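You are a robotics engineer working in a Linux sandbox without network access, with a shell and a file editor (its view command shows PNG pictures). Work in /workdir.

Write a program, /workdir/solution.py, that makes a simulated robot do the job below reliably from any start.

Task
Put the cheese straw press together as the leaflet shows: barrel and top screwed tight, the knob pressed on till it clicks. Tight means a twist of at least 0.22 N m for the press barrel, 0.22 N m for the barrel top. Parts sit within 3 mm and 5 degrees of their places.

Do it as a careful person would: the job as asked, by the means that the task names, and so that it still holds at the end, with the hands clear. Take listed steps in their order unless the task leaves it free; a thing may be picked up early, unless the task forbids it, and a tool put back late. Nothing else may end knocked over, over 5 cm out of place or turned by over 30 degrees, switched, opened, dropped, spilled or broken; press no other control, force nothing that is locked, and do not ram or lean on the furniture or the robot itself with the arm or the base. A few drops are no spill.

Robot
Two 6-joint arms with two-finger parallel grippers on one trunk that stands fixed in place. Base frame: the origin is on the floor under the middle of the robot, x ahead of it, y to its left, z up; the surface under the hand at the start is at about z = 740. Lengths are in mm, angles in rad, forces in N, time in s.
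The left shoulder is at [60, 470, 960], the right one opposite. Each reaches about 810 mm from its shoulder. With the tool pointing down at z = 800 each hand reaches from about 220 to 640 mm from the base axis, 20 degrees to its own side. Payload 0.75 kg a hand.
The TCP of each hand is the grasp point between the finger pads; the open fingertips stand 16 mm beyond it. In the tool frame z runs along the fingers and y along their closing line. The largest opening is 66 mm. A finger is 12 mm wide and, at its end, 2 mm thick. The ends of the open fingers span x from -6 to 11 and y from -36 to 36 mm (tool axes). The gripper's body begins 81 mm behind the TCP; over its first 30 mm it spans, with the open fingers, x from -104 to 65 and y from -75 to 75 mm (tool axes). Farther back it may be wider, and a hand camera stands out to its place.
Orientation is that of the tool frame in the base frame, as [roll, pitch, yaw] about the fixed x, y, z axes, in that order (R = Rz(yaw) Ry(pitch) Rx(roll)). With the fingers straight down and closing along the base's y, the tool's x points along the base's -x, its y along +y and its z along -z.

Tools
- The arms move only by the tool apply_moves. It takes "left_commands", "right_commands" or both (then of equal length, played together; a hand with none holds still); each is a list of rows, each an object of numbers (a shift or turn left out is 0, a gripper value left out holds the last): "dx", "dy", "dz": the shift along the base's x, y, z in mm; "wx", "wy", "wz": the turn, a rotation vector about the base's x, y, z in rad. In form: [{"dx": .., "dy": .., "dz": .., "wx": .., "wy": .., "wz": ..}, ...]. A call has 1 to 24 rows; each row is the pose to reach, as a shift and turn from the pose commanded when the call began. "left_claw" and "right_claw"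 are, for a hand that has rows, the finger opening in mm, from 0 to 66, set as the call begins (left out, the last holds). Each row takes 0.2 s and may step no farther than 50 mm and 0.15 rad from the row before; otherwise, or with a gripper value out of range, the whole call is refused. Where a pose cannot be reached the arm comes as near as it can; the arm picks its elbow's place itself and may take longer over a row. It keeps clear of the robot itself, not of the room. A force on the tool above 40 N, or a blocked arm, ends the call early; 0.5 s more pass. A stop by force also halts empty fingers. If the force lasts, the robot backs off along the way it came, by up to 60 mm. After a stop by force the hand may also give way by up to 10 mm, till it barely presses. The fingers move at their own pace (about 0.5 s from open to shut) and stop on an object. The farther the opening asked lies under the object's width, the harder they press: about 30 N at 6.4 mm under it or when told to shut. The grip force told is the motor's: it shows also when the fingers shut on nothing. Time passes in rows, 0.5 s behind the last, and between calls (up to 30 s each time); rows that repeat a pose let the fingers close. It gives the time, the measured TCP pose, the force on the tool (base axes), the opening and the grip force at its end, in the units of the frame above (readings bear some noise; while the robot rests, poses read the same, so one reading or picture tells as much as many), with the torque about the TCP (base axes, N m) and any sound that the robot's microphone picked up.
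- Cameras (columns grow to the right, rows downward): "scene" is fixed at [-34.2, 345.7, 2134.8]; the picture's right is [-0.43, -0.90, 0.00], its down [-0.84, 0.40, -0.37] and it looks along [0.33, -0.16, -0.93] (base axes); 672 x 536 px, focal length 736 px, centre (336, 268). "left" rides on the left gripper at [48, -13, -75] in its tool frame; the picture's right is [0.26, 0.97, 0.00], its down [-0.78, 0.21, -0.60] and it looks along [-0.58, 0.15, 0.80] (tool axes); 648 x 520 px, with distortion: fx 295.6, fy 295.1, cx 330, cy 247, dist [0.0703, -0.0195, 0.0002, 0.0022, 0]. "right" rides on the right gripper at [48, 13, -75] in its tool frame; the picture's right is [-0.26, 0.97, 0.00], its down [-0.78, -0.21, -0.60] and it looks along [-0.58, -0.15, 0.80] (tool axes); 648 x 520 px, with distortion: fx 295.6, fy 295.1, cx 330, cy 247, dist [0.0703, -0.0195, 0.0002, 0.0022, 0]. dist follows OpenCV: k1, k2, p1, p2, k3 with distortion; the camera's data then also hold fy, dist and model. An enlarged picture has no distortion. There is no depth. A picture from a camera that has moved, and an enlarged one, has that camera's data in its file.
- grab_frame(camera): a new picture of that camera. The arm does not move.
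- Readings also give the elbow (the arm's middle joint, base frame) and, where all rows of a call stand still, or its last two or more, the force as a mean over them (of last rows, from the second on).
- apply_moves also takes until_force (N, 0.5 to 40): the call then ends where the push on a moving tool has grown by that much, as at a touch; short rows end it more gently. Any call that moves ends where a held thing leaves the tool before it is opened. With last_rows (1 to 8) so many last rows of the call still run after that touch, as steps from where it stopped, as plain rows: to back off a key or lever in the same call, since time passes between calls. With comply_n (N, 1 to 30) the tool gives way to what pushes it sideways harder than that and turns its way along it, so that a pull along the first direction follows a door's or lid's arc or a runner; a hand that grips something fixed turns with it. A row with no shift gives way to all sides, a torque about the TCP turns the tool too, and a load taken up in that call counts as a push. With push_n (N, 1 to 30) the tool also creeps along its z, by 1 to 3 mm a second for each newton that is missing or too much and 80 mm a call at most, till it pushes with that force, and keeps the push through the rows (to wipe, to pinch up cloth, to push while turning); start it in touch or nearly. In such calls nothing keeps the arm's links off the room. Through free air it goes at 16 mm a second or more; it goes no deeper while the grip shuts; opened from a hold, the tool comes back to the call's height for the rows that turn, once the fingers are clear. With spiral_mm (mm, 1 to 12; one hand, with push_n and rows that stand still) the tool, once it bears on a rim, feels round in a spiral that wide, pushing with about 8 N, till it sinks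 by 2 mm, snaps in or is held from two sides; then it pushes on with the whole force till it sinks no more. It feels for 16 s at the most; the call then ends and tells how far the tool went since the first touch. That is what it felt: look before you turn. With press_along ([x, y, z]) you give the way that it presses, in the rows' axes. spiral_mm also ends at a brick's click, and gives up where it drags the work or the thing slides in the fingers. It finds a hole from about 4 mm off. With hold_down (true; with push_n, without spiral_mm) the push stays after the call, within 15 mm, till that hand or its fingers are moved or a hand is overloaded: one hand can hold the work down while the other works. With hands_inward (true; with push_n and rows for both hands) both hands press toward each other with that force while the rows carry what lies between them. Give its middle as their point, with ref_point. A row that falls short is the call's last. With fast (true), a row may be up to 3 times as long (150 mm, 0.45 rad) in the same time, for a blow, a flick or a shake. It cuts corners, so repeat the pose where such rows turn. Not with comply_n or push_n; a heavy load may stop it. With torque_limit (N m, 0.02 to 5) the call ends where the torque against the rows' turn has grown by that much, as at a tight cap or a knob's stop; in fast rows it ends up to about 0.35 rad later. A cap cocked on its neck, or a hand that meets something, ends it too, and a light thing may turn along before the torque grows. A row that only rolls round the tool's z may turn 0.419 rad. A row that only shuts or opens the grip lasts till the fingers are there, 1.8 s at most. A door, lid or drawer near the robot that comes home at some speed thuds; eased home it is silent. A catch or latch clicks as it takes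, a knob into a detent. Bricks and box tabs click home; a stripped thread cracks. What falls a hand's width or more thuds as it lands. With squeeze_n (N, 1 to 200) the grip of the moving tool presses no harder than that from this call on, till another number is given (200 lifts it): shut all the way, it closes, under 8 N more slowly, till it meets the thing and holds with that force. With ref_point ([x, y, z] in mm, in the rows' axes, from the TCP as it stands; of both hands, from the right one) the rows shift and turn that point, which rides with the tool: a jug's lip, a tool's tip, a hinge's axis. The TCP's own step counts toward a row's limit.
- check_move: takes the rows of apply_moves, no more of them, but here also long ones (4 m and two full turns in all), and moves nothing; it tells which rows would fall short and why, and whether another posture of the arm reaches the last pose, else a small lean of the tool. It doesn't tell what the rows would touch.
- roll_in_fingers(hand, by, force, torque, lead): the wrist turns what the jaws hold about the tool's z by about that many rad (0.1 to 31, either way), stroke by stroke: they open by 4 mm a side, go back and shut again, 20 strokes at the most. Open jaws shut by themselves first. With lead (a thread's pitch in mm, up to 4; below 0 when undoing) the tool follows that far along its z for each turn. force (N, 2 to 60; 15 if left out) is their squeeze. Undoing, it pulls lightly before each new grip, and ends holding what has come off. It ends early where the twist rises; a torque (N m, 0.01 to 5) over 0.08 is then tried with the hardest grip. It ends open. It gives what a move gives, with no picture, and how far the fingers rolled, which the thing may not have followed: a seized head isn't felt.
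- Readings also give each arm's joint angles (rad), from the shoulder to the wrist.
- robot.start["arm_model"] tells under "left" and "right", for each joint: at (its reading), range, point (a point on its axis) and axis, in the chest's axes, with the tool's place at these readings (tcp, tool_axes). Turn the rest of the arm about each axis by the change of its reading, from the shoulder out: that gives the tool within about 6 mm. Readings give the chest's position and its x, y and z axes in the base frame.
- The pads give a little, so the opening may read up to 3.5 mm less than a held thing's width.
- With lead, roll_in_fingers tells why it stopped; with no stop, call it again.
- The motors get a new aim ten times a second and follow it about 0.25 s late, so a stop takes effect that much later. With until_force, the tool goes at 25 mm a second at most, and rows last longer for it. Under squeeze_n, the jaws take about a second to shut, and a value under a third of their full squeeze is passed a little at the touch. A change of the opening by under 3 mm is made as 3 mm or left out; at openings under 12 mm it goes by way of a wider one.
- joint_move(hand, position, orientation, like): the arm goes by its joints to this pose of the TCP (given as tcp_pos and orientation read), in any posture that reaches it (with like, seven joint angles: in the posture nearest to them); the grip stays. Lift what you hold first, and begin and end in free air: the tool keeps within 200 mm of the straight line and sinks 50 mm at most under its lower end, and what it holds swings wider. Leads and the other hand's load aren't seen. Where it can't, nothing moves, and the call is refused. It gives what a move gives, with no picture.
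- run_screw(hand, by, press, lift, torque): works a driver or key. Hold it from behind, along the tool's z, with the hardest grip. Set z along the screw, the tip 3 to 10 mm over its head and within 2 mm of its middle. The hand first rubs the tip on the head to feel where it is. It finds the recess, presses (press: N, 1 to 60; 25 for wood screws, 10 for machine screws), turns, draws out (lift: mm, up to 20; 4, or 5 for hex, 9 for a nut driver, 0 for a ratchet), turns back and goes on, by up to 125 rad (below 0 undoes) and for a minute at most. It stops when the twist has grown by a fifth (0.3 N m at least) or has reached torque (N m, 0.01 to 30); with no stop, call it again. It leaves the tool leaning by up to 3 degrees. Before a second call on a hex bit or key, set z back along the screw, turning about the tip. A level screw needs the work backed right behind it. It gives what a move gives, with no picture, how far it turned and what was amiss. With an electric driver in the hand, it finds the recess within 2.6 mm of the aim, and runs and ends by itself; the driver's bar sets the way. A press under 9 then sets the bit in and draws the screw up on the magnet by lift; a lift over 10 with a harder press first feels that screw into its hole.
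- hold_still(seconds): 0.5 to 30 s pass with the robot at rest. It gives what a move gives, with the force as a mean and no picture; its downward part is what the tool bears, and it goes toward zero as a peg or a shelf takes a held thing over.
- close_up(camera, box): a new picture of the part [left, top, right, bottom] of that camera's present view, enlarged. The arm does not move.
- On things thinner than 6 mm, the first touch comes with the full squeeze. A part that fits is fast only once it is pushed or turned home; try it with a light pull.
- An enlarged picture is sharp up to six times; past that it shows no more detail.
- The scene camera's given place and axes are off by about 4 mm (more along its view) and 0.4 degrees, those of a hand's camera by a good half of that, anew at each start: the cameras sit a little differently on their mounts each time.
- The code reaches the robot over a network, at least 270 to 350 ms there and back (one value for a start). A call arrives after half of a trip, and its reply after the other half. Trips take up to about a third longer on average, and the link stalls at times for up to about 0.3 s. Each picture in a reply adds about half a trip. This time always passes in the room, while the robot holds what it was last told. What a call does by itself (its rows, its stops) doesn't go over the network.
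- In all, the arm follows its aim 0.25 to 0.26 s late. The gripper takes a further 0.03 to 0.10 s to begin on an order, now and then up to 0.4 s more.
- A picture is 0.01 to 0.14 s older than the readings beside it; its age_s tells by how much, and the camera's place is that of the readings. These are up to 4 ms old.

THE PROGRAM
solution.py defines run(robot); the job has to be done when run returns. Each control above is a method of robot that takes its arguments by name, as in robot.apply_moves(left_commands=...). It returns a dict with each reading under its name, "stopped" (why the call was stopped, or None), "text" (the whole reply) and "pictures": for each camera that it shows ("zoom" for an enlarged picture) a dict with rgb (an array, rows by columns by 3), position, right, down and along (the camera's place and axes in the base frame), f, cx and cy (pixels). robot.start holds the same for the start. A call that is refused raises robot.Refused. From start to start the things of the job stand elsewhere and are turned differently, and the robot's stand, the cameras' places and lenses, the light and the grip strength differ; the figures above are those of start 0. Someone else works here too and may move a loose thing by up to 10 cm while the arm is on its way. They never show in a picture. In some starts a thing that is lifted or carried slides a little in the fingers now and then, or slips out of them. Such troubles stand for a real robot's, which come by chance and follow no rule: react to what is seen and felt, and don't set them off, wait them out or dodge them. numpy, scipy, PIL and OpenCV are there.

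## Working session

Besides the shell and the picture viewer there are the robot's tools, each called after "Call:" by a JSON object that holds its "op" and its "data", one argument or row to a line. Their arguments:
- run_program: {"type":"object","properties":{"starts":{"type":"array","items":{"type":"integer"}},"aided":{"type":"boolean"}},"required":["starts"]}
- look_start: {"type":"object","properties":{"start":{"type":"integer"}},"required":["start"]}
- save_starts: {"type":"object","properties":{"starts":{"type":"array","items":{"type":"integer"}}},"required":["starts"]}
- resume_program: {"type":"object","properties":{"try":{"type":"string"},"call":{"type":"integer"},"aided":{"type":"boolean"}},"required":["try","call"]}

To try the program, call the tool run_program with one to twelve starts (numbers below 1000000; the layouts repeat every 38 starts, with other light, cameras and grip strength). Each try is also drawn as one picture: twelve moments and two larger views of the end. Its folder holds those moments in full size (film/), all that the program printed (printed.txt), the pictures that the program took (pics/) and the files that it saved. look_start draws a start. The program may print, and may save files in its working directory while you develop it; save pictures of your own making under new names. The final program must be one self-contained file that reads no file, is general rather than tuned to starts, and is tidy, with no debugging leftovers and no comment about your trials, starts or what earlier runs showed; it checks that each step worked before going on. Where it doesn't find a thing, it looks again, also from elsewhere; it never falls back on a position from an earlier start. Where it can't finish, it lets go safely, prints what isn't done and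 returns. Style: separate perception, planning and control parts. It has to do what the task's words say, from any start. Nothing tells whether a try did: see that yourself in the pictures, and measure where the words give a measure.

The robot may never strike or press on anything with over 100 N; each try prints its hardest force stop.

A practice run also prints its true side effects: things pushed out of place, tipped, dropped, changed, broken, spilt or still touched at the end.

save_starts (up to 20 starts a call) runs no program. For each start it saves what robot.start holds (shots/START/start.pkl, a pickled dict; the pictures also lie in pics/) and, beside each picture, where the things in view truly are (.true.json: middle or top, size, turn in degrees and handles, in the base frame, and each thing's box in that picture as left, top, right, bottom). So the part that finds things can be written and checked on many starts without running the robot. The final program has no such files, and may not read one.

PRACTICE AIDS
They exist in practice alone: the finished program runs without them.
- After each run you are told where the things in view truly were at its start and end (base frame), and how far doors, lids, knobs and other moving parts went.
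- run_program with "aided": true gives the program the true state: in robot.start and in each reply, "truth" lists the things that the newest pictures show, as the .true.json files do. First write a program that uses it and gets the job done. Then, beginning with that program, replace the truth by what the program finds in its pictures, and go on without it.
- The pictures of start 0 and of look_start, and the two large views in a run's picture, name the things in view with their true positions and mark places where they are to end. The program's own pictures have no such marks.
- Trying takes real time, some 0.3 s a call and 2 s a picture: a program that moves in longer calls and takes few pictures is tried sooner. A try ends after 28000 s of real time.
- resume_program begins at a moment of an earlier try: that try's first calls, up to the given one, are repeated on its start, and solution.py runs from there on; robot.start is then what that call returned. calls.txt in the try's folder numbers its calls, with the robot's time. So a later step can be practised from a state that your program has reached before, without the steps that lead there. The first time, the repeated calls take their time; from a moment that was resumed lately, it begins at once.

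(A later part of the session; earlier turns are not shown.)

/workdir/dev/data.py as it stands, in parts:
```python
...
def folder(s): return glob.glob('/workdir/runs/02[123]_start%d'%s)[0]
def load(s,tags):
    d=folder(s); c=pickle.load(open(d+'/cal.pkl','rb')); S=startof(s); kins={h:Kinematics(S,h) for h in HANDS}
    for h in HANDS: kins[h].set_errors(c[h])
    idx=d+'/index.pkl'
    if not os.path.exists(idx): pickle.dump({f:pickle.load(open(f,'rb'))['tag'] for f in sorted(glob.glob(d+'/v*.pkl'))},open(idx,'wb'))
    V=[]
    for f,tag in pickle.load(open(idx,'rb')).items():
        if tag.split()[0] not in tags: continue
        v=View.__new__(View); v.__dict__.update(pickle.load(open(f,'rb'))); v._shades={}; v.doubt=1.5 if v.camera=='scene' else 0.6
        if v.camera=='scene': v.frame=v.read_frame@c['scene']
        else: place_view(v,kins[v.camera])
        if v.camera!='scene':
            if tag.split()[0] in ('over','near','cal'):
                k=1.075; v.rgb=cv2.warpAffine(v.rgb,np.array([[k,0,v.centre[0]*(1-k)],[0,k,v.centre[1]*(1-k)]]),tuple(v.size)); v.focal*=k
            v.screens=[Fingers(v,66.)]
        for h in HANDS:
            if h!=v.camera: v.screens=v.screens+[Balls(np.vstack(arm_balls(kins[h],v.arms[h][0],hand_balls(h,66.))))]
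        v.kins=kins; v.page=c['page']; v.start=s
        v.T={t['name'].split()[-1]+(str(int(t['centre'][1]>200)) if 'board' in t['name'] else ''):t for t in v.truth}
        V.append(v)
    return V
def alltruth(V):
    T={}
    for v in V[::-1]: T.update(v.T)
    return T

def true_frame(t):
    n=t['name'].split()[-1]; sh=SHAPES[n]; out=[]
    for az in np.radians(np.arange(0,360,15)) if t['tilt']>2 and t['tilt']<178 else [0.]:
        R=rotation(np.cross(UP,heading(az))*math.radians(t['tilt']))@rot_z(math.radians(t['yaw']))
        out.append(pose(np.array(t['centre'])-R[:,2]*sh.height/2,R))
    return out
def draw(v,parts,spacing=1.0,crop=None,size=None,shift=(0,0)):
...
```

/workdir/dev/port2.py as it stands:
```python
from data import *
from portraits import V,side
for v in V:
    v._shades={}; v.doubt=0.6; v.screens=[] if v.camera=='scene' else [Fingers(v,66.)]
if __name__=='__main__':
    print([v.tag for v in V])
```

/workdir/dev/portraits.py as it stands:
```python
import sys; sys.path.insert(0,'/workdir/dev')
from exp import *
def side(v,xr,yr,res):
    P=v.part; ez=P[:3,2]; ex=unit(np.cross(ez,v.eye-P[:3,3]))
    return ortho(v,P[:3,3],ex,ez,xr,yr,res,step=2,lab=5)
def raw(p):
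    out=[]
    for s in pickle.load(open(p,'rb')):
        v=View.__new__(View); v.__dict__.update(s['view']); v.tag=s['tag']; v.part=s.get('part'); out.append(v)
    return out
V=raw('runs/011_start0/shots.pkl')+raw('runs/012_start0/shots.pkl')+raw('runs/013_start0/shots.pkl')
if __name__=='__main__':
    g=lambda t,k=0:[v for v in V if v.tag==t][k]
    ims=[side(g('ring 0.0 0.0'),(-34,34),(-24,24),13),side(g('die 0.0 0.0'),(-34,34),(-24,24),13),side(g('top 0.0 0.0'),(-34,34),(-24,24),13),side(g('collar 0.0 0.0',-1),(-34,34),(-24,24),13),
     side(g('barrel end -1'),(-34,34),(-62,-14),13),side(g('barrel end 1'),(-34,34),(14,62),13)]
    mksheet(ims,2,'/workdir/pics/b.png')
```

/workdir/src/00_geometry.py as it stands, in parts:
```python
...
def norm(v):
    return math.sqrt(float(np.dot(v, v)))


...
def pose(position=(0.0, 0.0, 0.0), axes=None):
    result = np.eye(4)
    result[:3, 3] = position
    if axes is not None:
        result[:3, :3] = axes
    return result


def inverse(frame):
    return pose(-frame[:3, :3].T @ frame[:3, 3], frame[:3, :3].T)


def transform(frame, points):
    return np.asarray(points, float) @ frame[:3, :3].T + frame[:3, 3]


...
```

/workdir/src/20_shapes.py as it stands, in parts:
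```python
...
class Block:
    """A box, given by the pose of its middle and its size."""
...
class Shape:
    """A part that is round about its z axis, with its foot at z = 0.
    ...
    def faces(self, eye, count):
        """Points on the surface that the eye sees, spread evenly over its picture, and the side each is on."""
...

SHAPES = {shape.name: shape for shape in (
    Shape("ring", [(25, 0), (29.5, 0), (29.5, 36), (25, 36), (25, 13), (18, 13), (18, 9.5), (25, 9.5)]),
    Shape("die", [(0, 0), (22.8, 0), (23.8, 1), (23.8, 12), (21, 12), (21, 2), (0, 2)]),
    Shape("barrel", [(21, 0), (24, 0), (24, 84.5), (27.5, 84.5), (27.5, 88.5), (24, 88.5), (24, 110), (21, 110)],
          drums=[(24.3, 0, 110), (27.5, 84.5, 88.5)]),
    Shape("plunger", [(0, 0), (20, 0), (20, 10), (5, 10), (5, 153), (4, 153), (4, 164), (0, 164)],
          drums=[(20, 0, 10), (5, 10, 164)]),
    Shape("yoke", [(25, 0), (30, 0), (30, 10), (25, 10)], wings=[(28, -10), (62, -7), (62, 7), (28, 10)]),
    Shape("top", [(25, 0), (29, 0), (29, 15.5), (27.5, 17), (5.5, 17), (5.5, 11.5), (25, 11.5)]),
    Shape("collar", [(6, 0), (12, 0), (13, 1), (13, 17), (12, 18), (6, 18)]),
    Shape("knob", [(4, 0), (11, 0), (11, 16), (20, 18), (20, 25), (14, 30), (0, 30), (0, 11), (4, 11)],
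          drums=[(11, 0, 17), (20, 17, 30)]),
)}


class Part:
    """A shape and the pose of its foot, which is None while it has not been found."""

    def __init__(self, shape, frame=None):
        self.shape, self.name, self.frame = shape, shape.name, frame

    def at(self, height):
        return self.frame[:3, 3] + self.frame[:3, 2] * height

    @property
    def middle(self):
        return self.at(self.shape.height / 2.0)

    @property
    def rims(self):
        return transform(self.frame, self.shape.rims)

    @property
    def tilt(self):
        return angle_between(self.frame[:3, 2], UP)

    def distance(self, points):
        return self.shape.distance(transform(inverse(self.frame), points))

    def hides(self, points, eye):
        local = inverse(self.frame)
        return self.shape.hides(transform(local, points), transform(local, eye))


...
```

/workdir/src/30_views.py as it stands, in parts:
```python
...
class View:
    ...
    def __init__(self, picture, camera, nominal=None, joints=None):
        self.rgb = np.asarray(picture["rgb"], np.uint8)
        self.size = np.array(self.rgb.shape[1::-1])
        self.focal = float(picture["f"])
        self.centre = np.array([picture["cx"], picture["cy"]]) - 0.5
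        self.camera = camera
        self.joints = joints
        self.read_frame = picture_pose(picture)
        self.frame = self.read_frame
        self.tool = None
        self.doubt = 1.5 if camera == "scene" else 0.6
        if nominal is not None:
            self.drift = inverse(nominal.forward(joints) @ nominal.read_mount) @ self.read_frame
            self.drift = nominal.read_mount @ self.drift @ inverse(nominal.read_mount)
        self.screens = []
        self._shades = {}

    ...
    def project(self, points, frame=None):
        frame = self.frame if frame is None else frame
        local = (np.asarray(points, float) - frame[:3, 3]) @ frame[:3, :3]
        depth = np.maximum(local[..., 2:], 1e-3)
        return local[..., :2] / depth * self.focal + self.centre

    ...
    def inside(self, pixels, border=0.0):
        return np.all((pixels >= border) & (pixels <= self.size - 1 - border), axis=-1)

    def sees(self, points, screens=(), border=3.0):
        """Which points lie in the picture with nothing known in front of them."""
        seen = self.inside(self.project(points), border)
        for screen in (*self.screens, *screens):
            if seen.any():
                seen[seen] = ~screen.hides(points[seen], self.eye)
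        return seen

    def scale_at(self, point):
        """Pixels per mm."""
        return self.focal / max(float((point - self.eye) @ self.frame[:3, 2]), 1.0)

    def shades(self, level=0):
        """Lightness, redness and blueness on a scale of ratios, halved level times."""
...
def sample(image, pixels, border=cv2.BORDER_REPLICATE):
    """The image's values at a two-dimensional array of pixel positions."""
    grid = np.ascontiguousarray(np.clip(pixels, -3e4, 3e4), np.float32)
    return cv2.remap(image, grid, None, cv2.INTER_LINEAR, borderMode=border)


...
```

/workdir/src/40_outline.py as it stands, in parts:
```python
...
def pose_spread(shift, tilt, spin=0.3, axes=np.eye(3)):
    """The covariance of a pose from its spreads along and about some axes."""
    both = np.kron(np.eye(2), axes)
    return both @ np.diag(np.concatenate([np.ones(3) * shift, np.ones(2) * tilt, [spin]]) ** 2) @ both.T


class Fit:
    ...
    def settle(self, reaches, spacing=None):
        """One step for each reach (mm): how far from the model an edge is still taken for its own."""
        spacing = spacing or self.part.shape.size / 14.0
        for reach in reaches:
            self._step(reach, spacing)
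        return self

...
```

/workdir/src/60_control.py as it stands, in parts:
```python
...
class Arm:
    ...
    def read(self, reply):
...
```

View /workdir/pics/a.png

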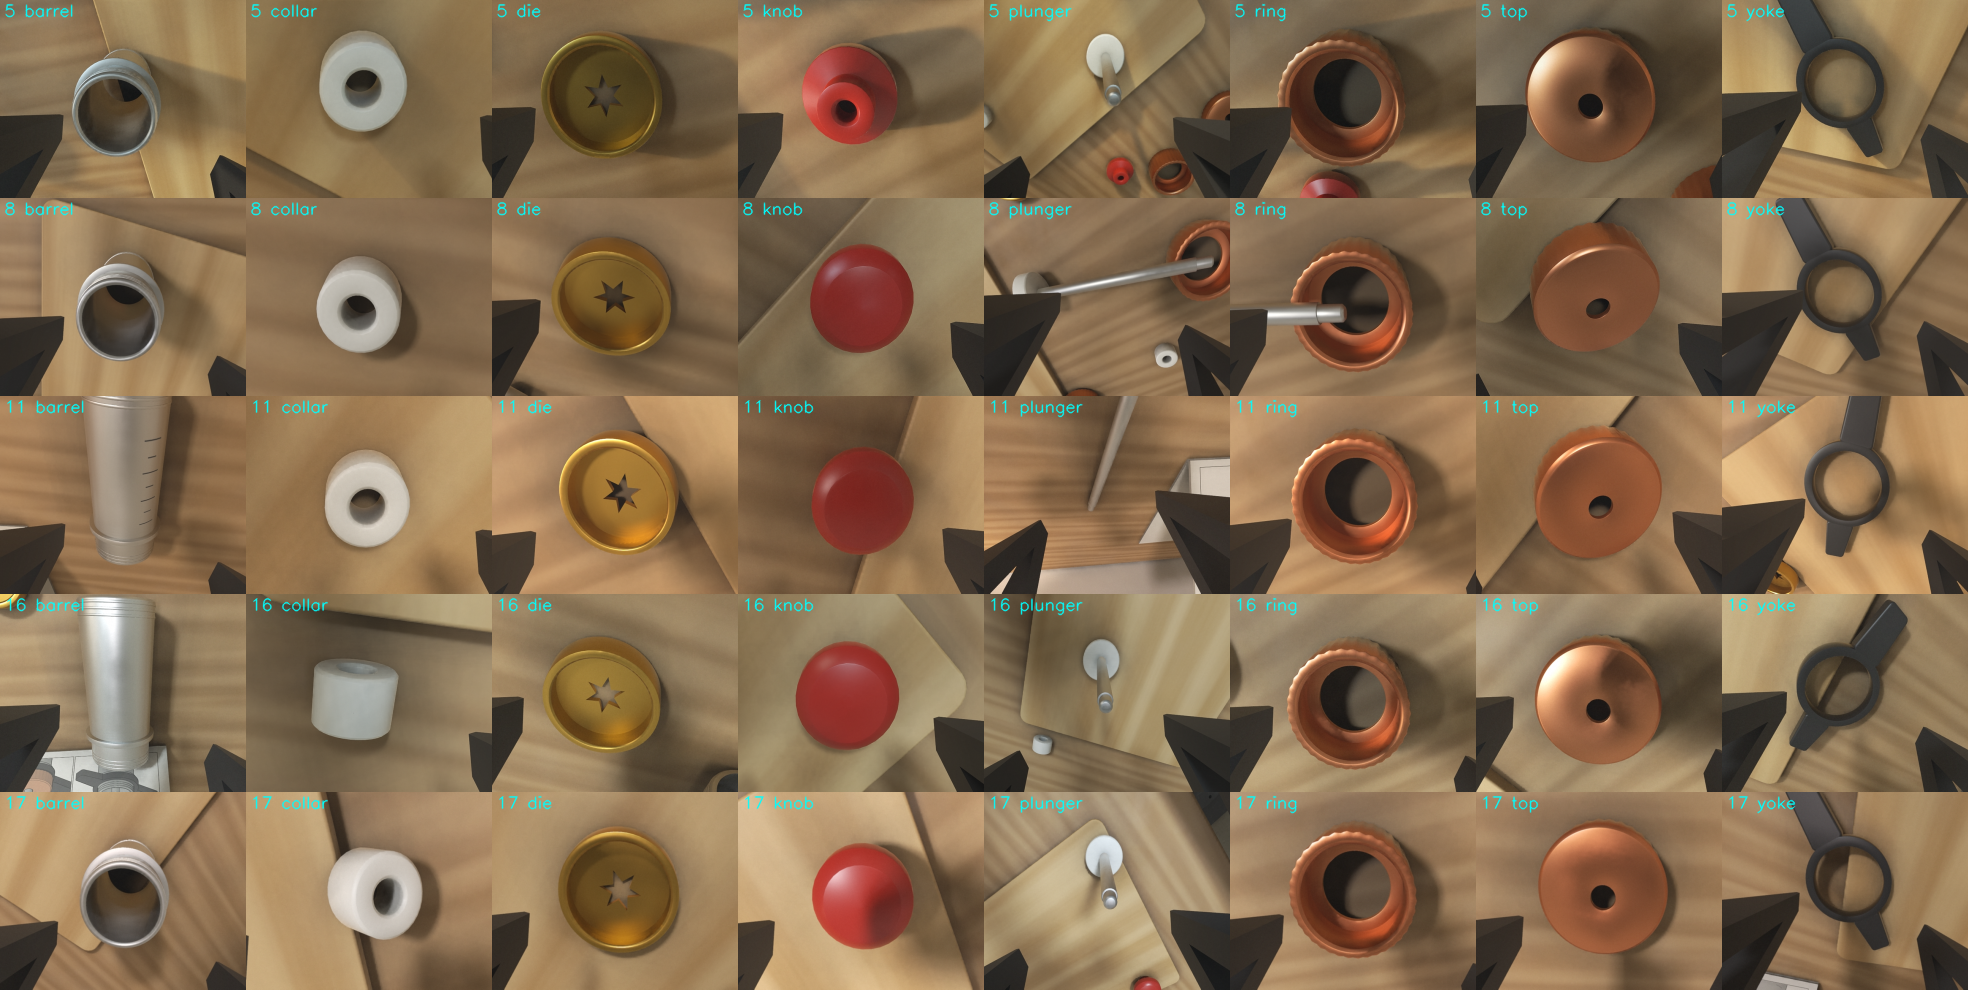

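```bash
cd /workdir; cat > dev/fit1.py <<'E'
from data import *
def truefit(V,n,t):
    best=None
    W=[v for v in V if n in v.T and norm(np.array(v.T[n]['centre'])-t['centre'])<3] or V
    for F in true_frame(t):
        f=Fit(Part(SHAPES[n],F),W,pose_spread(3,0.01 if t['tilt']<2 else 0.1,0.1)).settle([3,2,1.4] if t['tilt']%180 else [3,3,2,2,1.4])
        if best is None or f.score>best.score: best=f
    return best.settle([1,1,.7,.5,.35,.3,.3],1.5)
if __name__=='__main__':
    ims=[];lab=[]
    for a in sys.argv[1:]:
        s,n=a.split(':')[:2]; V=load(int(s),('close','over2','tile')); c=[v for v in V if v.tag=='close '+n][0]; t=c.T[n]
        f=truefit(V,n,t); print(a,len(f.views),round(f.score,2),f.part.middle-t['centre'],round(math.degrees(f.part.tilt),1),t['tilt'],np.sqrt(np.diag(f.spread))*[1,1,1,57,57,57],(f.slips/[[v.scale_at(f.part.middle)] for v in f.views]).ravel())
        if a.count(':')>1: c=max([v for v in f.views if v.camera=='scene'],key=lambda v:v.inside(v.project(f.part.rims)).mean())
        p=f.part; ctr=p.middle if n!='plunger' or t['tilt'] else p.at(100)
        ims.append(draw(c,[p],p.shape.size/25,(ctr,p.shape.size*(1.15 if n!='plunger' or t['tilt'] else .6)),480,f.slips[f.views.index(c)])); lab.append(a)
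    mksheet(ims,4,'/workdir/pics/a.png',lab)
E
python dev/fit1.py 5:knob 17:knob 5:knob:s 17:yoke 11:yoke 16:barrel 17:barrel 8:plunger 17:plunger 11:ring 11:die 8:top
```

```text
5:knob 9 0.62 [-1.64 -3.96 -0.85] 179.6 180 [0.2  0.25 0.31 0.25 0.23 5.7 ] [ 0.07  0.15  0.09  0.18  0.01  0.11 -0.3  -0.15 -0.42  0.03 -0.16  2.48 -0.57 -0.47 -0.87 -0.14  0.27 -0.62]
17:knob 6 0.67 [ 1.71  0.81 -0.5 ] 1.2 0 [0.3  0.35 0.42 0.36 0.37 5.63] [-0.01  0.43 -0.04  0.48  0.21  0.27  0.    0.   -0.22 -0.21 -0.54  0.  ]
5:knob:s 9 0.62 [-1.64 -3.96 -0.85] 179.6 180 [0.2  0.25 0.31 0.25 0.23 5.7 ] [ 0.07  0.15  0.09  0.18  0.01  0.11 -0.3  -0.15 -0.42  0.03 -0.16  2.48 -0.57 -0.47 -0.87 -0.14  0.27 -0.62]
17:yoke 8 0.57 [ 1.26  1.66 -1.78] 0.2 0 [0.2  0.25 0.27 0.15 0.16 0.06] [-0.99 -0.73 -0.78 -0.62 -0.67 -0.53 -0.77 -0.64  0.13  0.47  0.15 -0.44  0.21 -0.35  0.21 -0.33]
11:yoke 6 0.63 [ 2.52 -0.11 -2.83] 0.3 0 [0.22 0.25 0.29 0.11 0.1  0.07] [-0.4  -2.21 -0.5  -2.3  -0.41 -2.28 -0.51 -0.6   0.36 -0.33 -0.06  0.03]
16:barrel 10 0.22 [ 3.7  -2.17 -2.4 ] 89.7 88 [0.22 0.26 0.29 5.7  0.12 0.09] [ 0.01  1.2  -0.01  1.85 -0.05  0.86 -1.05  1.16  0.    0.    0.06 -0.47 -0.01  0.22  0.2   0.9   0.    0.    0.48  0.6 ]
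17:barrel 4 0.54 [-0.09  2.31 -1.55] 0.3 0 [0.27 0.3  0.26 0.1  0.08 5.69] [-0.05 -0.96 -0.17 -0.6   0.18 -0.41 -0.17 -0.97]
8:plunger 8 0.27 [-0.51  0.38  0.03] 79.4 81 [0.26 0.27 0.39 1.45 5.42 1.05] [ 0.58  0.17 -0.23 -0.76 -0.09 -0.75 -0.37  1.02 -0.15 -1.14 -0.58 -0.26  0.91  0.3  -0.05 -0.7 ]
17:plunger 7 0.66 [ 1.66 -1.22  2.04] 1.0 0 [0.34 0.38 0.8  0.1  0.11 5.62] [-0.9   0.37 -0.79  0.26 -0.9   0.4  -1.03  1.3   0.    0.    0.    0.    0.38 -0.06]
11:ring 9 0.59 [ 3.44  0.51 -2.65] 0.2 0 [0.18 0.25 0.23 0.09 0.1  5.7 ] [-0.25 -1.61 -0.38 -1.64 -0.36 -1.61 -0.32 -1.45 -1.    0.08 -0.6   0.89 -1.26  0.98  1.7  -0.03 -0.63 -0.18]
11:die 7 0.7 [ 1.96  0.86 -1.34] 13.5 13 [0.23 0.25 0.29 0.26 1.34 5.54] [ 0.25 -0.67  0.21 -0.8   0.1  -0.69 -0.03 -0.32 -0.23  0.29 -0.1   0.12 -0.21  0.06]
8:top 7 0.65 [ 1.61 -3.79 -1.25] 11.6 12 [0.21 0.3  0.34 0.4  1.13 5.58] [ 0.06 -0.03  0.05  0.03  0.05  0.04 -0.36 -0.08  0.09  0.28 -0.25  0.26  0.21 -0.23]
```

View /workdir/pics/a.png

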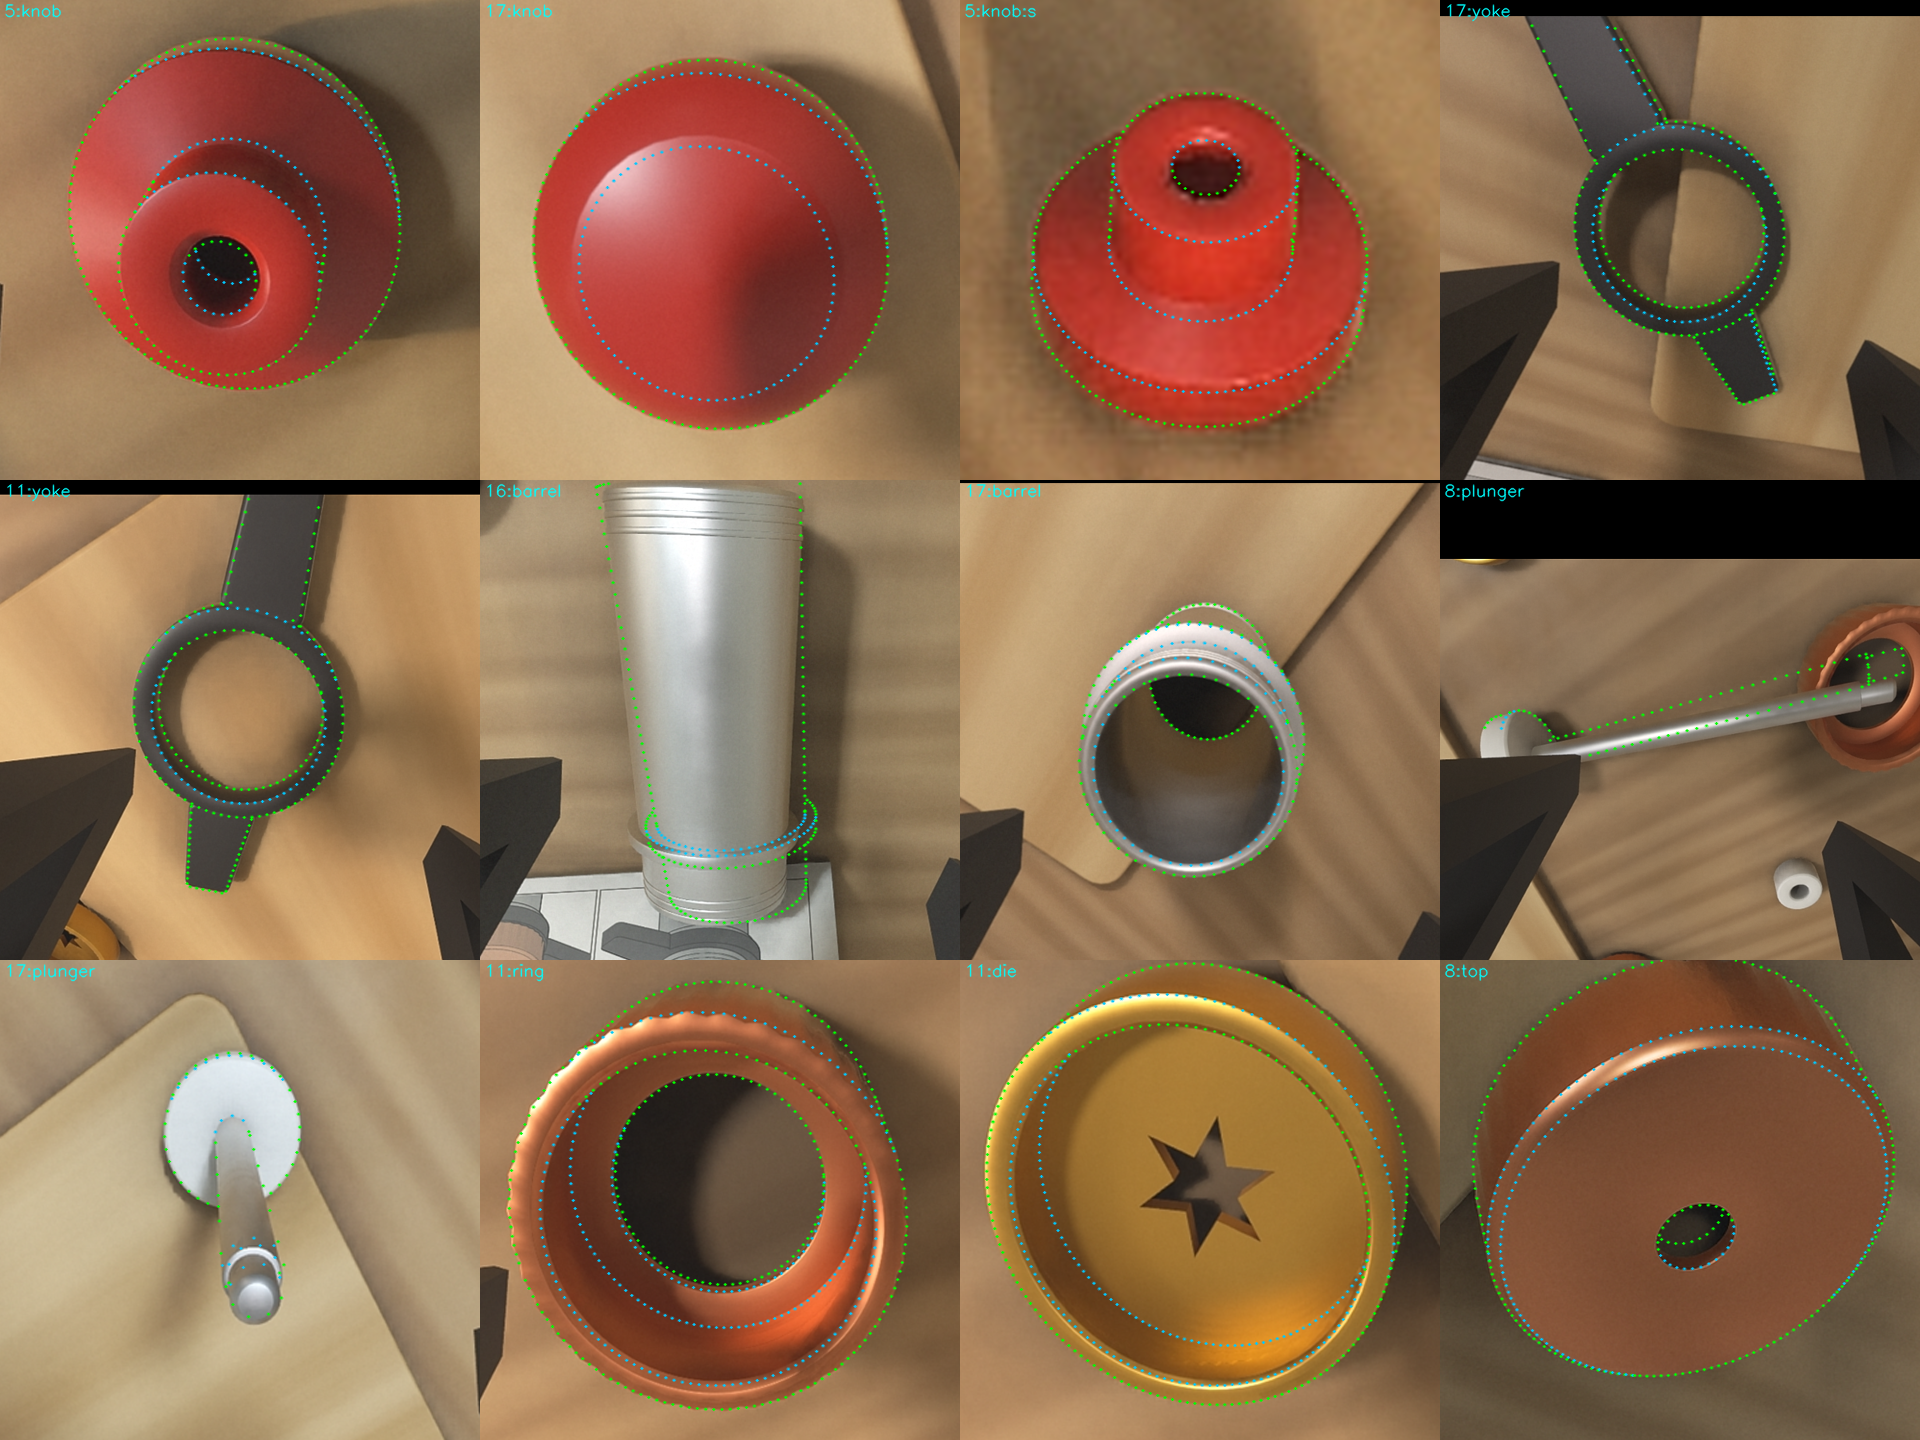

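```bash
cd /workdir; sed -i 's/np.arange(0,360,15)/np.arange(0,360,6 if n in ("barrel","plunger") else 30)/' dev/data.py; sed -i "s/settle(\[3,2,1.4\] if t\['tilt'\]%180 else \[3,3,2,2,1.4\])/settle([4,4,3,3,2,2,1.4])/" dev/fit1.py
cat > dev/refine.py <<'E'
from fit1 import *
import port2
M={
'ring':(dict(R=29.5,ri=25,c=0.8,zl=13,rh=18,zb=9.5,rb=25),lambda p:Shape('ring',[(p['rb'],0),(p['R'],0),(p['R'],36),(p['ri']+p['c'],36),(p['ri'],36-p['c']),(p['ri'],p['zl']),(p['rh'],p['zl']),(p['rh'],p['zb']),(p['rb'],p['zb'])])),
'die':(dict(R=23.8,c=1,ri=21,zf=2),lambda p:Shape('die',[(0,0),(p['R']-p['c'],0),(p['R'],p['c']),(p['R'],12),(p['ri'],12),(p['ri'],p['zf']),(0,p['zf'])])),
'barrel':(dict(ri=21,R=24,Rf=27.5,z0=84.5,z1=88.5),lambda p:Shape('barrel',[(p['ri'],0),(p['R'],0),(p['R'],p['z0']),(p['Rf'],p['z0']),(p['Rf'],p['z1']),(p['R'],p['z1']),(p['R'],110),(p['ri'],110)])),
'plunger':(dict(R=20,h=12,r=5,zs=153,rt=4,zt=162.5,re=2.5),lambda p:Shape('plunger',[(0,0),(p['R'],0),(p['R'],p['h']),(p['r'],p['h']),(p['r'],p['zs']),(p['rt'],p['zs']),(p['rt'],p['zt']),(p['re'],164),(0,164)])),
'yoke':(dict(ri=24.5,R=30,w0=10.5,w1=7,L=62,c=0.8),lambda p:Shape('yoke',[(p['ri'],0),(p['R']-p['c'],0),(p['R'],p['c']),(p['R'],10-p['c']),(p['R']-p['c'],10),(p['ri'],10)],wings=[(28,-p['w0']),(p['L'],-p['w1']),(p['L'],p['w1']),(28,p['w0'])])),
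'top':(dict(R=29,c=1.5,rh=5.5,zi=11.5,ri=25),lambda p:Shape('top',[(p['ri'],0),(p['R'],0),(p['R'],17-p['c']),(p['R']-p['c'],17),(p['rh'],17),(p['rh'],p['zi']),(p['ri'],p['zi'])])),
'collar':(dict(R=13,c=1,ri=5.6),lambda p:Shape('collar',[(p['ri'],0),(p['R']-p['c'],0),(p['R'],p['c']),(p['R'],18-p['c']),(p['R']-p['c'],18),(p['ri'],18)])),
'knob':(dict(ri=4.3,rs=11,zs=13,z0=18,z1=25,rt=15,R=20),lambda p:Shape('knob',[(p['ri'],0),(p['rs'],0),(p['rs'],p['zs']),(p['R'],p['z0']),(p['R'],p['z1']),(p['rt'],30),(0,30),(0,11),(p['ri'],11)])),
}
STARTS=dict(ring=(0,2,9,12),die=(2,8,11,12),barrel=(11,15,16,12,17,9),plunger=(4,8,10,13,12,2),yoke=(2,9,12,16),top=(3,8,11,12),collar=(16,17,12,2),knob=(5,12,2,9,19))
for n in sys.argv[1:]:
    p,mk=M[n]; SHAPES[n]=mk(p); F=[]
    for s in STARTS[n]:
        V=load(s,('close','tile','over2')); t=[v for v in V if v.tag=='close '+n][0].T[n]; f=truefit(V,n,t)
        W=sorted(f.views,key=lambda v:-v.scale_at(f.part.middle)*v.sees(f.part.rims).mean()**3)
        W=[v for v in W if v.camera!='scene'][:2]+[v for v in W if v.camera=='scene'][:1]
        F.append(Fit(f.part,W,pose_spread(3,0.004 if t['tilt']<2 else 0.1,0.1)).settle([2,1.4,1,.7,.5,.3]))
    for v in port2.V:
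        if v.tag.split()[0]==n and v.part is not None: F.append(Fit(Part(SHAPES[n],v.part@pose([0,0,-SHAPES[n].height/2])),[v],pose_spread(2,0.1,0.5)).settle([3,3,2,2,1.4,1,.7,.5,.3]))
    F=[f for f in F if f.score>0.3]
    def ev(p,keep=False):
        sh=mk(p); tot=[]
        for f in F:
            fr,sl=f.part.frame,f.slips.copy(); f.part.shape=sh; f.settle([.35,.3,.25],1.5); tot.append(f.score)
            if not keep: f.part.frame,f.slips=fr,sl
        return np.mean(tot)
    print(n,len(F),ev(p,True))
    for step in (0.6,0.3,0.15):
        for k in p:
            best=ev(p,True); st=step*(2 if k[0] in 'zhL' else 1)
            for d in (st,-st):
                moved=False
                while True:
                    q=dict(p); q[k]+=d
                    if q[k]<0.2: break
                    e=ev(q)
                    if e<=best+2e-4: break
                    p=q; best=ev(p,True); moved=True
                if moved: break
    print(n,round(best,3),{k:round(v,2) for k,v in p.items()},[round(float(f.score),2) for f in F],flush=True)
E
(python dev/refine.py ring die barrel collar > /tmp/r1.txt 2>&1 &) ; python dev/refine.py plunger yoke top knob > /tmp/r2.txt 2>&1; sleep 20; cat /tmp/r1.txt /tmp/r2.txt
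```

```text
ring 8 0.5976330262149991
ring 0.675 {'R': 29.2, 'ri': 24.4, 'c': 1.55, 'zl': 13, 'rh': 18, 'zb': 10.1, 'rb': 25.6} [0.62, 0.65, 0.66, 0.67, 0.77, 0.77, 0.63, 0.62]
die 7 0.7334169879086131
die 0.752 {'R': 23.8, 'c': 1.15, 'ri': 20.55, 'zf': 2.6} [0.73, 0.73, 0.69, 0.73, 0.83, 0.71, 0.82]
barrel 14 0.61680884510951
barrel 0.647 {'ri': 20.55, 'R': 24.15, 'Rf': 27.5, 'z0': 84.5, 'z1': 88.5} [0.61, 0.51, 0.56, 0.61, 0.61, 0.62, 0.67, 0.77, 0.65, 0.61, 0.76, 0.63, 0.69, 0.66]
collar 8 0.6608683265151275
collar 0.673 {'R': 12.85, 'c': 1, 'ri': 5.6} [0.71, 0.69, 0.74, 0.7, 0.69, 0.58, 0.59, 0.67]
plunger 7 0.6198564940673071
plunger 0.634 {'R': 20.15, 'h': 12, 'r': 5, 'zs': 151.8, 'rt': 4, 'zt': 162.2, 're': 2.5} [0.39, 0.59, 0.7, 0.51, 0.74, 0.78, 0.73]
yoke 7 0.5943743431687453
yoke 0.646 {'ri': 24.8, 'R': 29.85, 'w0': 10.5, 'w1': 6.7, 'L': 61.4, 'c': 0.2} [0.62, 0.58, 0.68, 0.57, 0.7, 0.82, 0.46]
top 8 0.6358143628018416
top 0.657 {'R': 29, 'c': 1.5, 'rh': 5.2, 'zi': 18.4, 'ri': 25.6} [0.63, 0.63, 0.66, 0.66, 0.88, 0.66, 0.68, 0.44]
knob 7 0.6684177991176529
knob 0.731 {'ri': 4.45, 'rs': 10.85, 'zs': 11.5, 'z0': 16.8, 'z1': 25.6, 'rt': 14.85, 'R': 19.7} [0.68, 0.75, 0.76, 0.78, 0.79, 0.65, 0.62]
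```

```bash
cd /workdir; python - <<'E'
p='src/20_shapes.py'; s=open(p).read()
a=s.index('SHAPES = '); b=s.index('class Part:')
s=s[:a]+'''SHAPES = {shape.name: shape for shape in (
    Shape("ring", [(25.5, 0), (29.3, 0), (29.3, 36), (26, 36), (24.5, 34.5), (24.5, 13), (18, 13), (18, 10), (25.5, 10)]),
    Shape("die", [(0, 0), (22.7, 0), (23.8, 1.1), (23.8, 12), (20.6, 12), (20.6, 2.5), (0, 2.5)]),
    Shape("barrel", [(20.6, 0), (24.1, 0), (24.1, 84.5), (27.5, 84.5), (27.5, 88.5), (24.1, 88.5), (24.1, 110), (20.6, 110)],
          drums=[(24.3, 0, 110), (27.5, 84.5, 88.5)]),
    Shape("plunger", [(0, 0), (20.1, 0), (20.1, 12), (5, 12), (5, 152), (4, 152), (4, 162.3), (2.5, 164), (0, 164)],
          drums=[(20, 0, 12), (5, 12, 164)]),
    Shape("yoke", [(24.8, 0), (29.9, 0), (29.9, 10), (24.8, 10)], wings=[(28, -10.5), (61.5, -6.7), (61.5, 6.7), (28, 10.5)]),
    Shape("top", [(25.5, 0), (29, 0), (29, 15.5), (27.5, 17), (5.3, 17), (5.3, 11.5), (25.5, 11.5)]),
    Shape("collar", [(5.6, 0), (11.9, 0), (12.9, 1), (12.9, 17), (11.9, 18), (5.6, 18)]),
    Shape("knob", [(4.4, 0), (10.9, 0), (10.9, 11.5), (19.8, 17), (19.8, 25.6), (14.9, 30), (0, 30), (0, 11), (4.4, 11)],
          drums=[(11, 0, 14), (20, 14, 30)]),
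)}


'''+s[b:]
open(p,'w').write(s)
E
sed -i 's/self.doubt = 1.5 if/self.doubt = 2.0 if/' src/30_views.py; sed -i "s/v.doubt=1.5/v.doubt=2.0/" dev/data.py
cat > dev/truefits.py <<'E'
from fit1 import *
for s in map(int,sys.argv[1:]):
    V=load(s,('close','over2','tile')); T=alltruth(V); out={}
    for n in SHAPES:
        f=truefit([v for v in V if v.tag[:5]!='close' or v.tag=='close '+n and norm(np.array(v.T.get(n,T[n])['centre'])-T[n]['centre'])<3],n,T[n]); out[n]=(f.part.frame,f.score,f.part.middle-T[n]['centre'],math.degrees(f.part.tilt)-T[n]['tilt'])
    pickle.dump(out,open(folder(s)+'/fits.pkl','wb')); E=np.array([o[2] for o in out.values()]); m=np.median(E,0)
    print(s,'gauge',m,'dev',abs(E-m).max(1).round(1),'tilt',np.array([o[3] for o in out.values()]).round(1),'score',np.array([o[1] for o in out.values()]),flush=True)
E
(python dev/truefits.py 0 1 2 3 4 5 6 7 8 9 > /tmp/r1.txt 2>&1 &) ; python dev/truefits.py 10 11 12 13 14 15 16 17 18 19 > /tmp/r2.txt 2>&1; sleep 5; cat /tmp/r1.txt /tmp/r2.txt
```

```text
0 gauge [-1.56 -0.43 -1.  ] dev [0.2 0.5 1.2 1.  1.2 0.1 1.2 1.2] tilt [0.5 0.6 0.5 0.2 0.2 1.  0.3 0.2] score [0.63 0.66 0.63 0.74 0.58 0.64 0.76 0.75]
1 gauge [ 4.04 -0.04 -1.61] dev [0.1 0.4 0.9 1.1 1.  1.1 0.8 0.9] tilt [0.2 0.2 0.3 0.2 0.1 0.2 0.3 0.1] score [0.68 0.74 0.58 0.63 0.68 0.61 0.74 0.72]
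2 gauge [ 2.7  -2.05 -1.47] dev [0.2 0.4 1.7 2.9 1.  0.9 1.7 1.4] tilt [0.3 0.1 0.1 0.1 0.2 0.7 0.4 0.2] score [0.69 0.72 0.59 0.77 0.65 0.69 0.7  0.76]
3 gauge [ 4.87 -1.11 -1.77] dev [0.1 0.3 1.2 2.3 1.2 0.6 0.8 1. ] tilt [ 0.2  0.2  0.2  0.2  0.4 -0.8  0.3  0.4] score [0.7  0.71 0.62 0.65 0.62 0.63 0.72 0.73]
4 gauge [-0.21  0.37 -1.57] dev [0.5 2.5 1.9 0.9 0.5 2.6 2.8 1. ] tilt [ 0.2  0.1  0.3 -1.2  0.2  0.7  0.4  0.3] score [0.68 0.7  0.63 0.44 0.63 0.67 0.69 0.72]
5 gauge [-1.55 -3.46 -0.92] dev [0.3 1.1 2.2 1.6 3.1 0.6 1.3 0.8] tilt [ 0.2  0.2  0.1  0.1  0.1  0.8  0.4 -0.3] score [0.64 0.68 0.59 0.7  0.62 0.66 0.73 0.69]
6 gauge [-2.57 -3.49 -0.86] dev [0.5 2.6 2.4 2.2 4.9 2.5 2.9 1. ] tilt [0.7 0.8 0.3 0.2 0.3 0.2 0.5 0.7] score [0.63 0.67 0.59 0.69 0.56 0.64 0.66 0.73]
7 gauge [-1.31  3.15 -0.58] dev [0.7 2.5 3.5 1.8 3.  2.6 1.9 0.7] tilt [ 0.4  0.6  0.4  0.1  0.2 -0.1  0.2  0.1] score [0.69 0.75 0.6  0.63 0.65 0.67 0.7  0.75]
8 gauge [ 2.97 -2.31 -1.14] dev [0.9 1.1 2.6 0.4 4.2 1.4 1.2 3.5] tilt [ 0.4  0.7  0.5 -0.6  0.3 -0.5  0.3  0.2] score [0.62 0.73 0.54 0.59 0.64 0.62 0.74 0.81]
9 gauge [ 1.   -3.13 -1.06] dev [0.3 1.1 1.8 1.3 2.  0.7 1.2 2.4] tilt [0.1 0.1 0.1 0.2 0.  0.  0.5 0.2] score [0.69 0.65 0.63 0.71 0.59 0.64 0.72 0.78]
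10 gauge [ 2.   -1.73 -0.81] dev [0.6 0.9 2.  1.4 0.9 0.3 1.3 1.1] tilt [ 0.2  0.4  0.3  0.8 -0.3  0.2  0.2  0.8] score [0.67 0.68 0.59 0.7  0.54 0.61 0.74 0.71]
11 gauge [ 2.5   0.43 -1.38] dev [0.4 0.6 0.5 1.3 0.6 0.4 0.9 1.1] tilt [ 0.2  0.3 -0.3  0.5  0.2  0.   0.5  0.1] score [0.68 0.7  0.63 0.78 0.64 0.68 0.75 0.73]
12 gauge [ 3.63 -2.01 -1.19] dev [0.3 0.8 2.1 0.9 0.6 0.4 1.1 1.2] tilt [0.1 0.3 0.1 0.  0.1 0.4 0.6 0.4] score [0.68 0.75 0.63 0.71 0.66 0.7  0.73 0.75]
13 gauge [-4.59 -0.8  -2.3 ] dev [0.3 0.5 2.3 1.6 2.  0.6 1.3 1.5] tilt [0.1 0.5 0.1 0.2 0.2 0.5 0.4 0. ] score [0.68 0.72 0.62 0.52 0.67 0.69 0.73 0.77]
14 gauge [ 5.09 -0.   -0.28] dev [0.2 0.3 2.2 0.5 0.3 0.4 1.4 0.7] tilt [0.5 0.5 0.3 0.1 0.2 1.3 0.4 0.2] score [0.69 0.74 0.56 0.77 0.67 0.66 0.72 0.78]
15 gauge [-0.21  0.48 -0.43] dev [0.4 0.3 1.8 0.6 0.8 0.6 0.4 1.1] tilt [ 0.2  0.1 -1.3  0.1  0.3  0.5  0.2  0.1] score [0.67 0.66 0.54 0.73 0.63 0.65 0.73 0.71]
16 gauge [ 4.83 -4.37 -1.24] dev [0.6 0.2 2.1 1.7 1.9 0.4 2.4 1.4] tilt [ 0.2  0.6 -0.3  0.1  0.1  0.3  0.4  0.2] score [0.68 0.74 0.59 0.71 0.62 0.69 0.73 0.82]
17 gauge [ 0.96  1.11 -0.75] dev [0.4 1.3 1.2 1.4 0.4 0.3 0.8 0.8] tilt [ 0.3  0.4  0.5  0.2  0.1  0.5 -1.   0.1] score [0.68 0.7  0.61 0.73 0.58 0.66 0.7  0.74]
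18 gauge [ 3.23 -4.27 -1.09] dev [0.2 1.6 1.5 1.6 2.4 0.2 1.6 1.9] tilt [0.1 0.1 0.2 0.2 0.1 0.7 0.5 0.4] score [0.7  0.76 0.62 0.68 0.68 0.71 0.7  0.76]
19 gauge [ 2.14 -0.16 -0.94] dev [1.2 1.3 1.3 0.7 0.7 0.3 1.2 0.9] tilt [0.4 0.5 0.5 0.1 0.2 0.3 0.2 0.1] score [0.7  0.81 0.63 0.73 0.66 0.65 0.65 0.79]
```

```bash
cd /workdir; cat > /tmp/a.py <<'E'
import sys; sys.path.insert(0,'/workdir/dev')
from data import *
R=[];Z=[]; C={}
for s in range(20):
    F=pickle.load(open(folder(s)+'/fits.pkl','rb'))
    P=np.array([Part(SHAPES[n],F[n][0]).middle for n in F]); E=np.array([F[n][2] for n in F]); P-=[450,150,750]
    A=np.concatenate([np.c_[np.eye(3),-np.array([[0,-p[2],p[1]],[p[2],0,-p[0]],[-p[1],p[0],0]])] for p in P]); x=np.linalg.lstsq(A,E.ravel(),rcond=None)[0]
    R.append((E.ravel()-A@x).reshape(-1,3)); Z.append(E[:,2])
    V=load(s,('over','tile')); parts=[Part(SHAPES[n],F[n][0]) for n in F]; leaf=Block(V[0].page@pose([0,152,-100]),[440,325,210])
    X,Y=np.meshgrid(np.arange(280,700,10.),np.arange(-300,640,10.)); G=np.stack([X.ravel(),Y.ravel(),740+0*X.ravel()],1)
    for v in V:
        g=G[v.sees(G,[leaf])]
        if len(g)<100: continue
        w=sample(v.shades(1),v.project(g)[None]/2)[0]; ref=np.median(w,0)
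        C.setdefault('ref',[]).append(ref[None]); C.setdefault('wood',[]).append((w-ref)[::20])
        for p in parts:
            pts,side=p.shape.faces(transform(inverse(p.frame),v.eye),40); pts=transform(p.frame,pts); ok=v.sees(pts,[leaf]+[q for q in parts if q is not p])
            if ok.sum()<5: continue
            c=sample(v.shades(0),v.project(pts[ok])[None])[0]-ref
            if p.name=='plunger':
                C.setdefault('head',[]).append(c[side[ok]<3]); C.setdefault('rod',[]).append(c[side[ok]>=3])
            else: C.setdefault(p.name,[]).append(c)
R=np.array(R); Z=np.array(Z); print('resid rms',np.sqrt((R**2).mean(0)).T,'z',Z.mean(0),Z.std(0),Z.min(),Z.max())
pickle.dump(C,open('/tmp/col.pkl','wb'))
ims=[]
for n,c in C.items():
    c=np.concatenate(c); print(n,len(c),np.percentile(c,[10,50,90],axis=0).T.ravel())
    if n=='ref': continue
    im=np.zeros((300,600,3),np.uint8)
    for k,(a,b) in enumerate(((1,2),(0,2))):
        H=np.histogram2d(-c[:,b],c[:,a],100,[[-.9,.9],[-.9,1.8] if a==1 else [-1.6,1.1]])[0]; H=cv2.resize(np.sqrt(H/H.max()),(300,300),interpolation=0)
        im[:,300*k:300*k+300]=(H*255)[...,None]; cv2.drawMarker(im,(300*k+(100 if a==1 else 178),150),(255,0,0))
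    ims.append(im)
mksheet(ims,3,'/workdir/pics/a.png',[n for n in C if n!='ref'])
E
python /tmp/a.py
```

```text
resid rms [[0.29 0.43 0.39 0.74 0.39 0.52 0.52 0.43]
 [0.31 0.34 0.49 0.51 0.5  0.43 0.3  0.39]
 [0.4  0.39 0.82 0.65 0.48 0.5  0.59 0.57]] z [-1.33 -1.19 -2.69 -0.45 -1.48 -1.16 -0.12 -0.16] [0.47 0.49 0.63 1.06 0.52 0.58 0.65 0.48] -4.623317379236596 1.355071141445137
ref 280 [ 4.87  4.99  5.13  0.2   0.27  0.35 -0.42 -0.34 -0.29]
wood 17123 [-0.2   0.    0.15 -0.06 -0.    0.04 -0.05  0.    0.05]
head 2179 [ 0.02  0.35  0.46 -0.28 -0.25 -0.18  0.22  0.29  0.32]
rod 1938 [-0.24 -0.07  0.19 -0.25 -0.1  -0.01  0.04  0.15  0.28]
ring 4058 [-0.8  -0.48 -0.07  0.27  0.54  0.69 -0.22 -0.06  0.06]
collar 4548 [-0.17  0.35  0.49 -0.29 -0.25 -0.17  0.21  0.29  0.33]
knob 5499 [-0.61 -0.4  -0.19  0.68  1.09  1.25  0.12  0.21  0.28]
die 6277 [-0.72 -0.4  -0.04 -0.02  0.09  0.26 -0.51 -0.38 -0.13]
top 4935 [-0.52 -0.31  0.03  0.27  0.38  0.52 -0.17 -0.06  0.  ]
yoke 4682 [-1.   -0.71 -0.51 -0.26 -0.19 -0.07  0.13  0.27  0.33]
barrel 1973 [-0.43 -0.13  0.16 -0.26 -0.12 -0.01  0.03  0.18  0.31]
```

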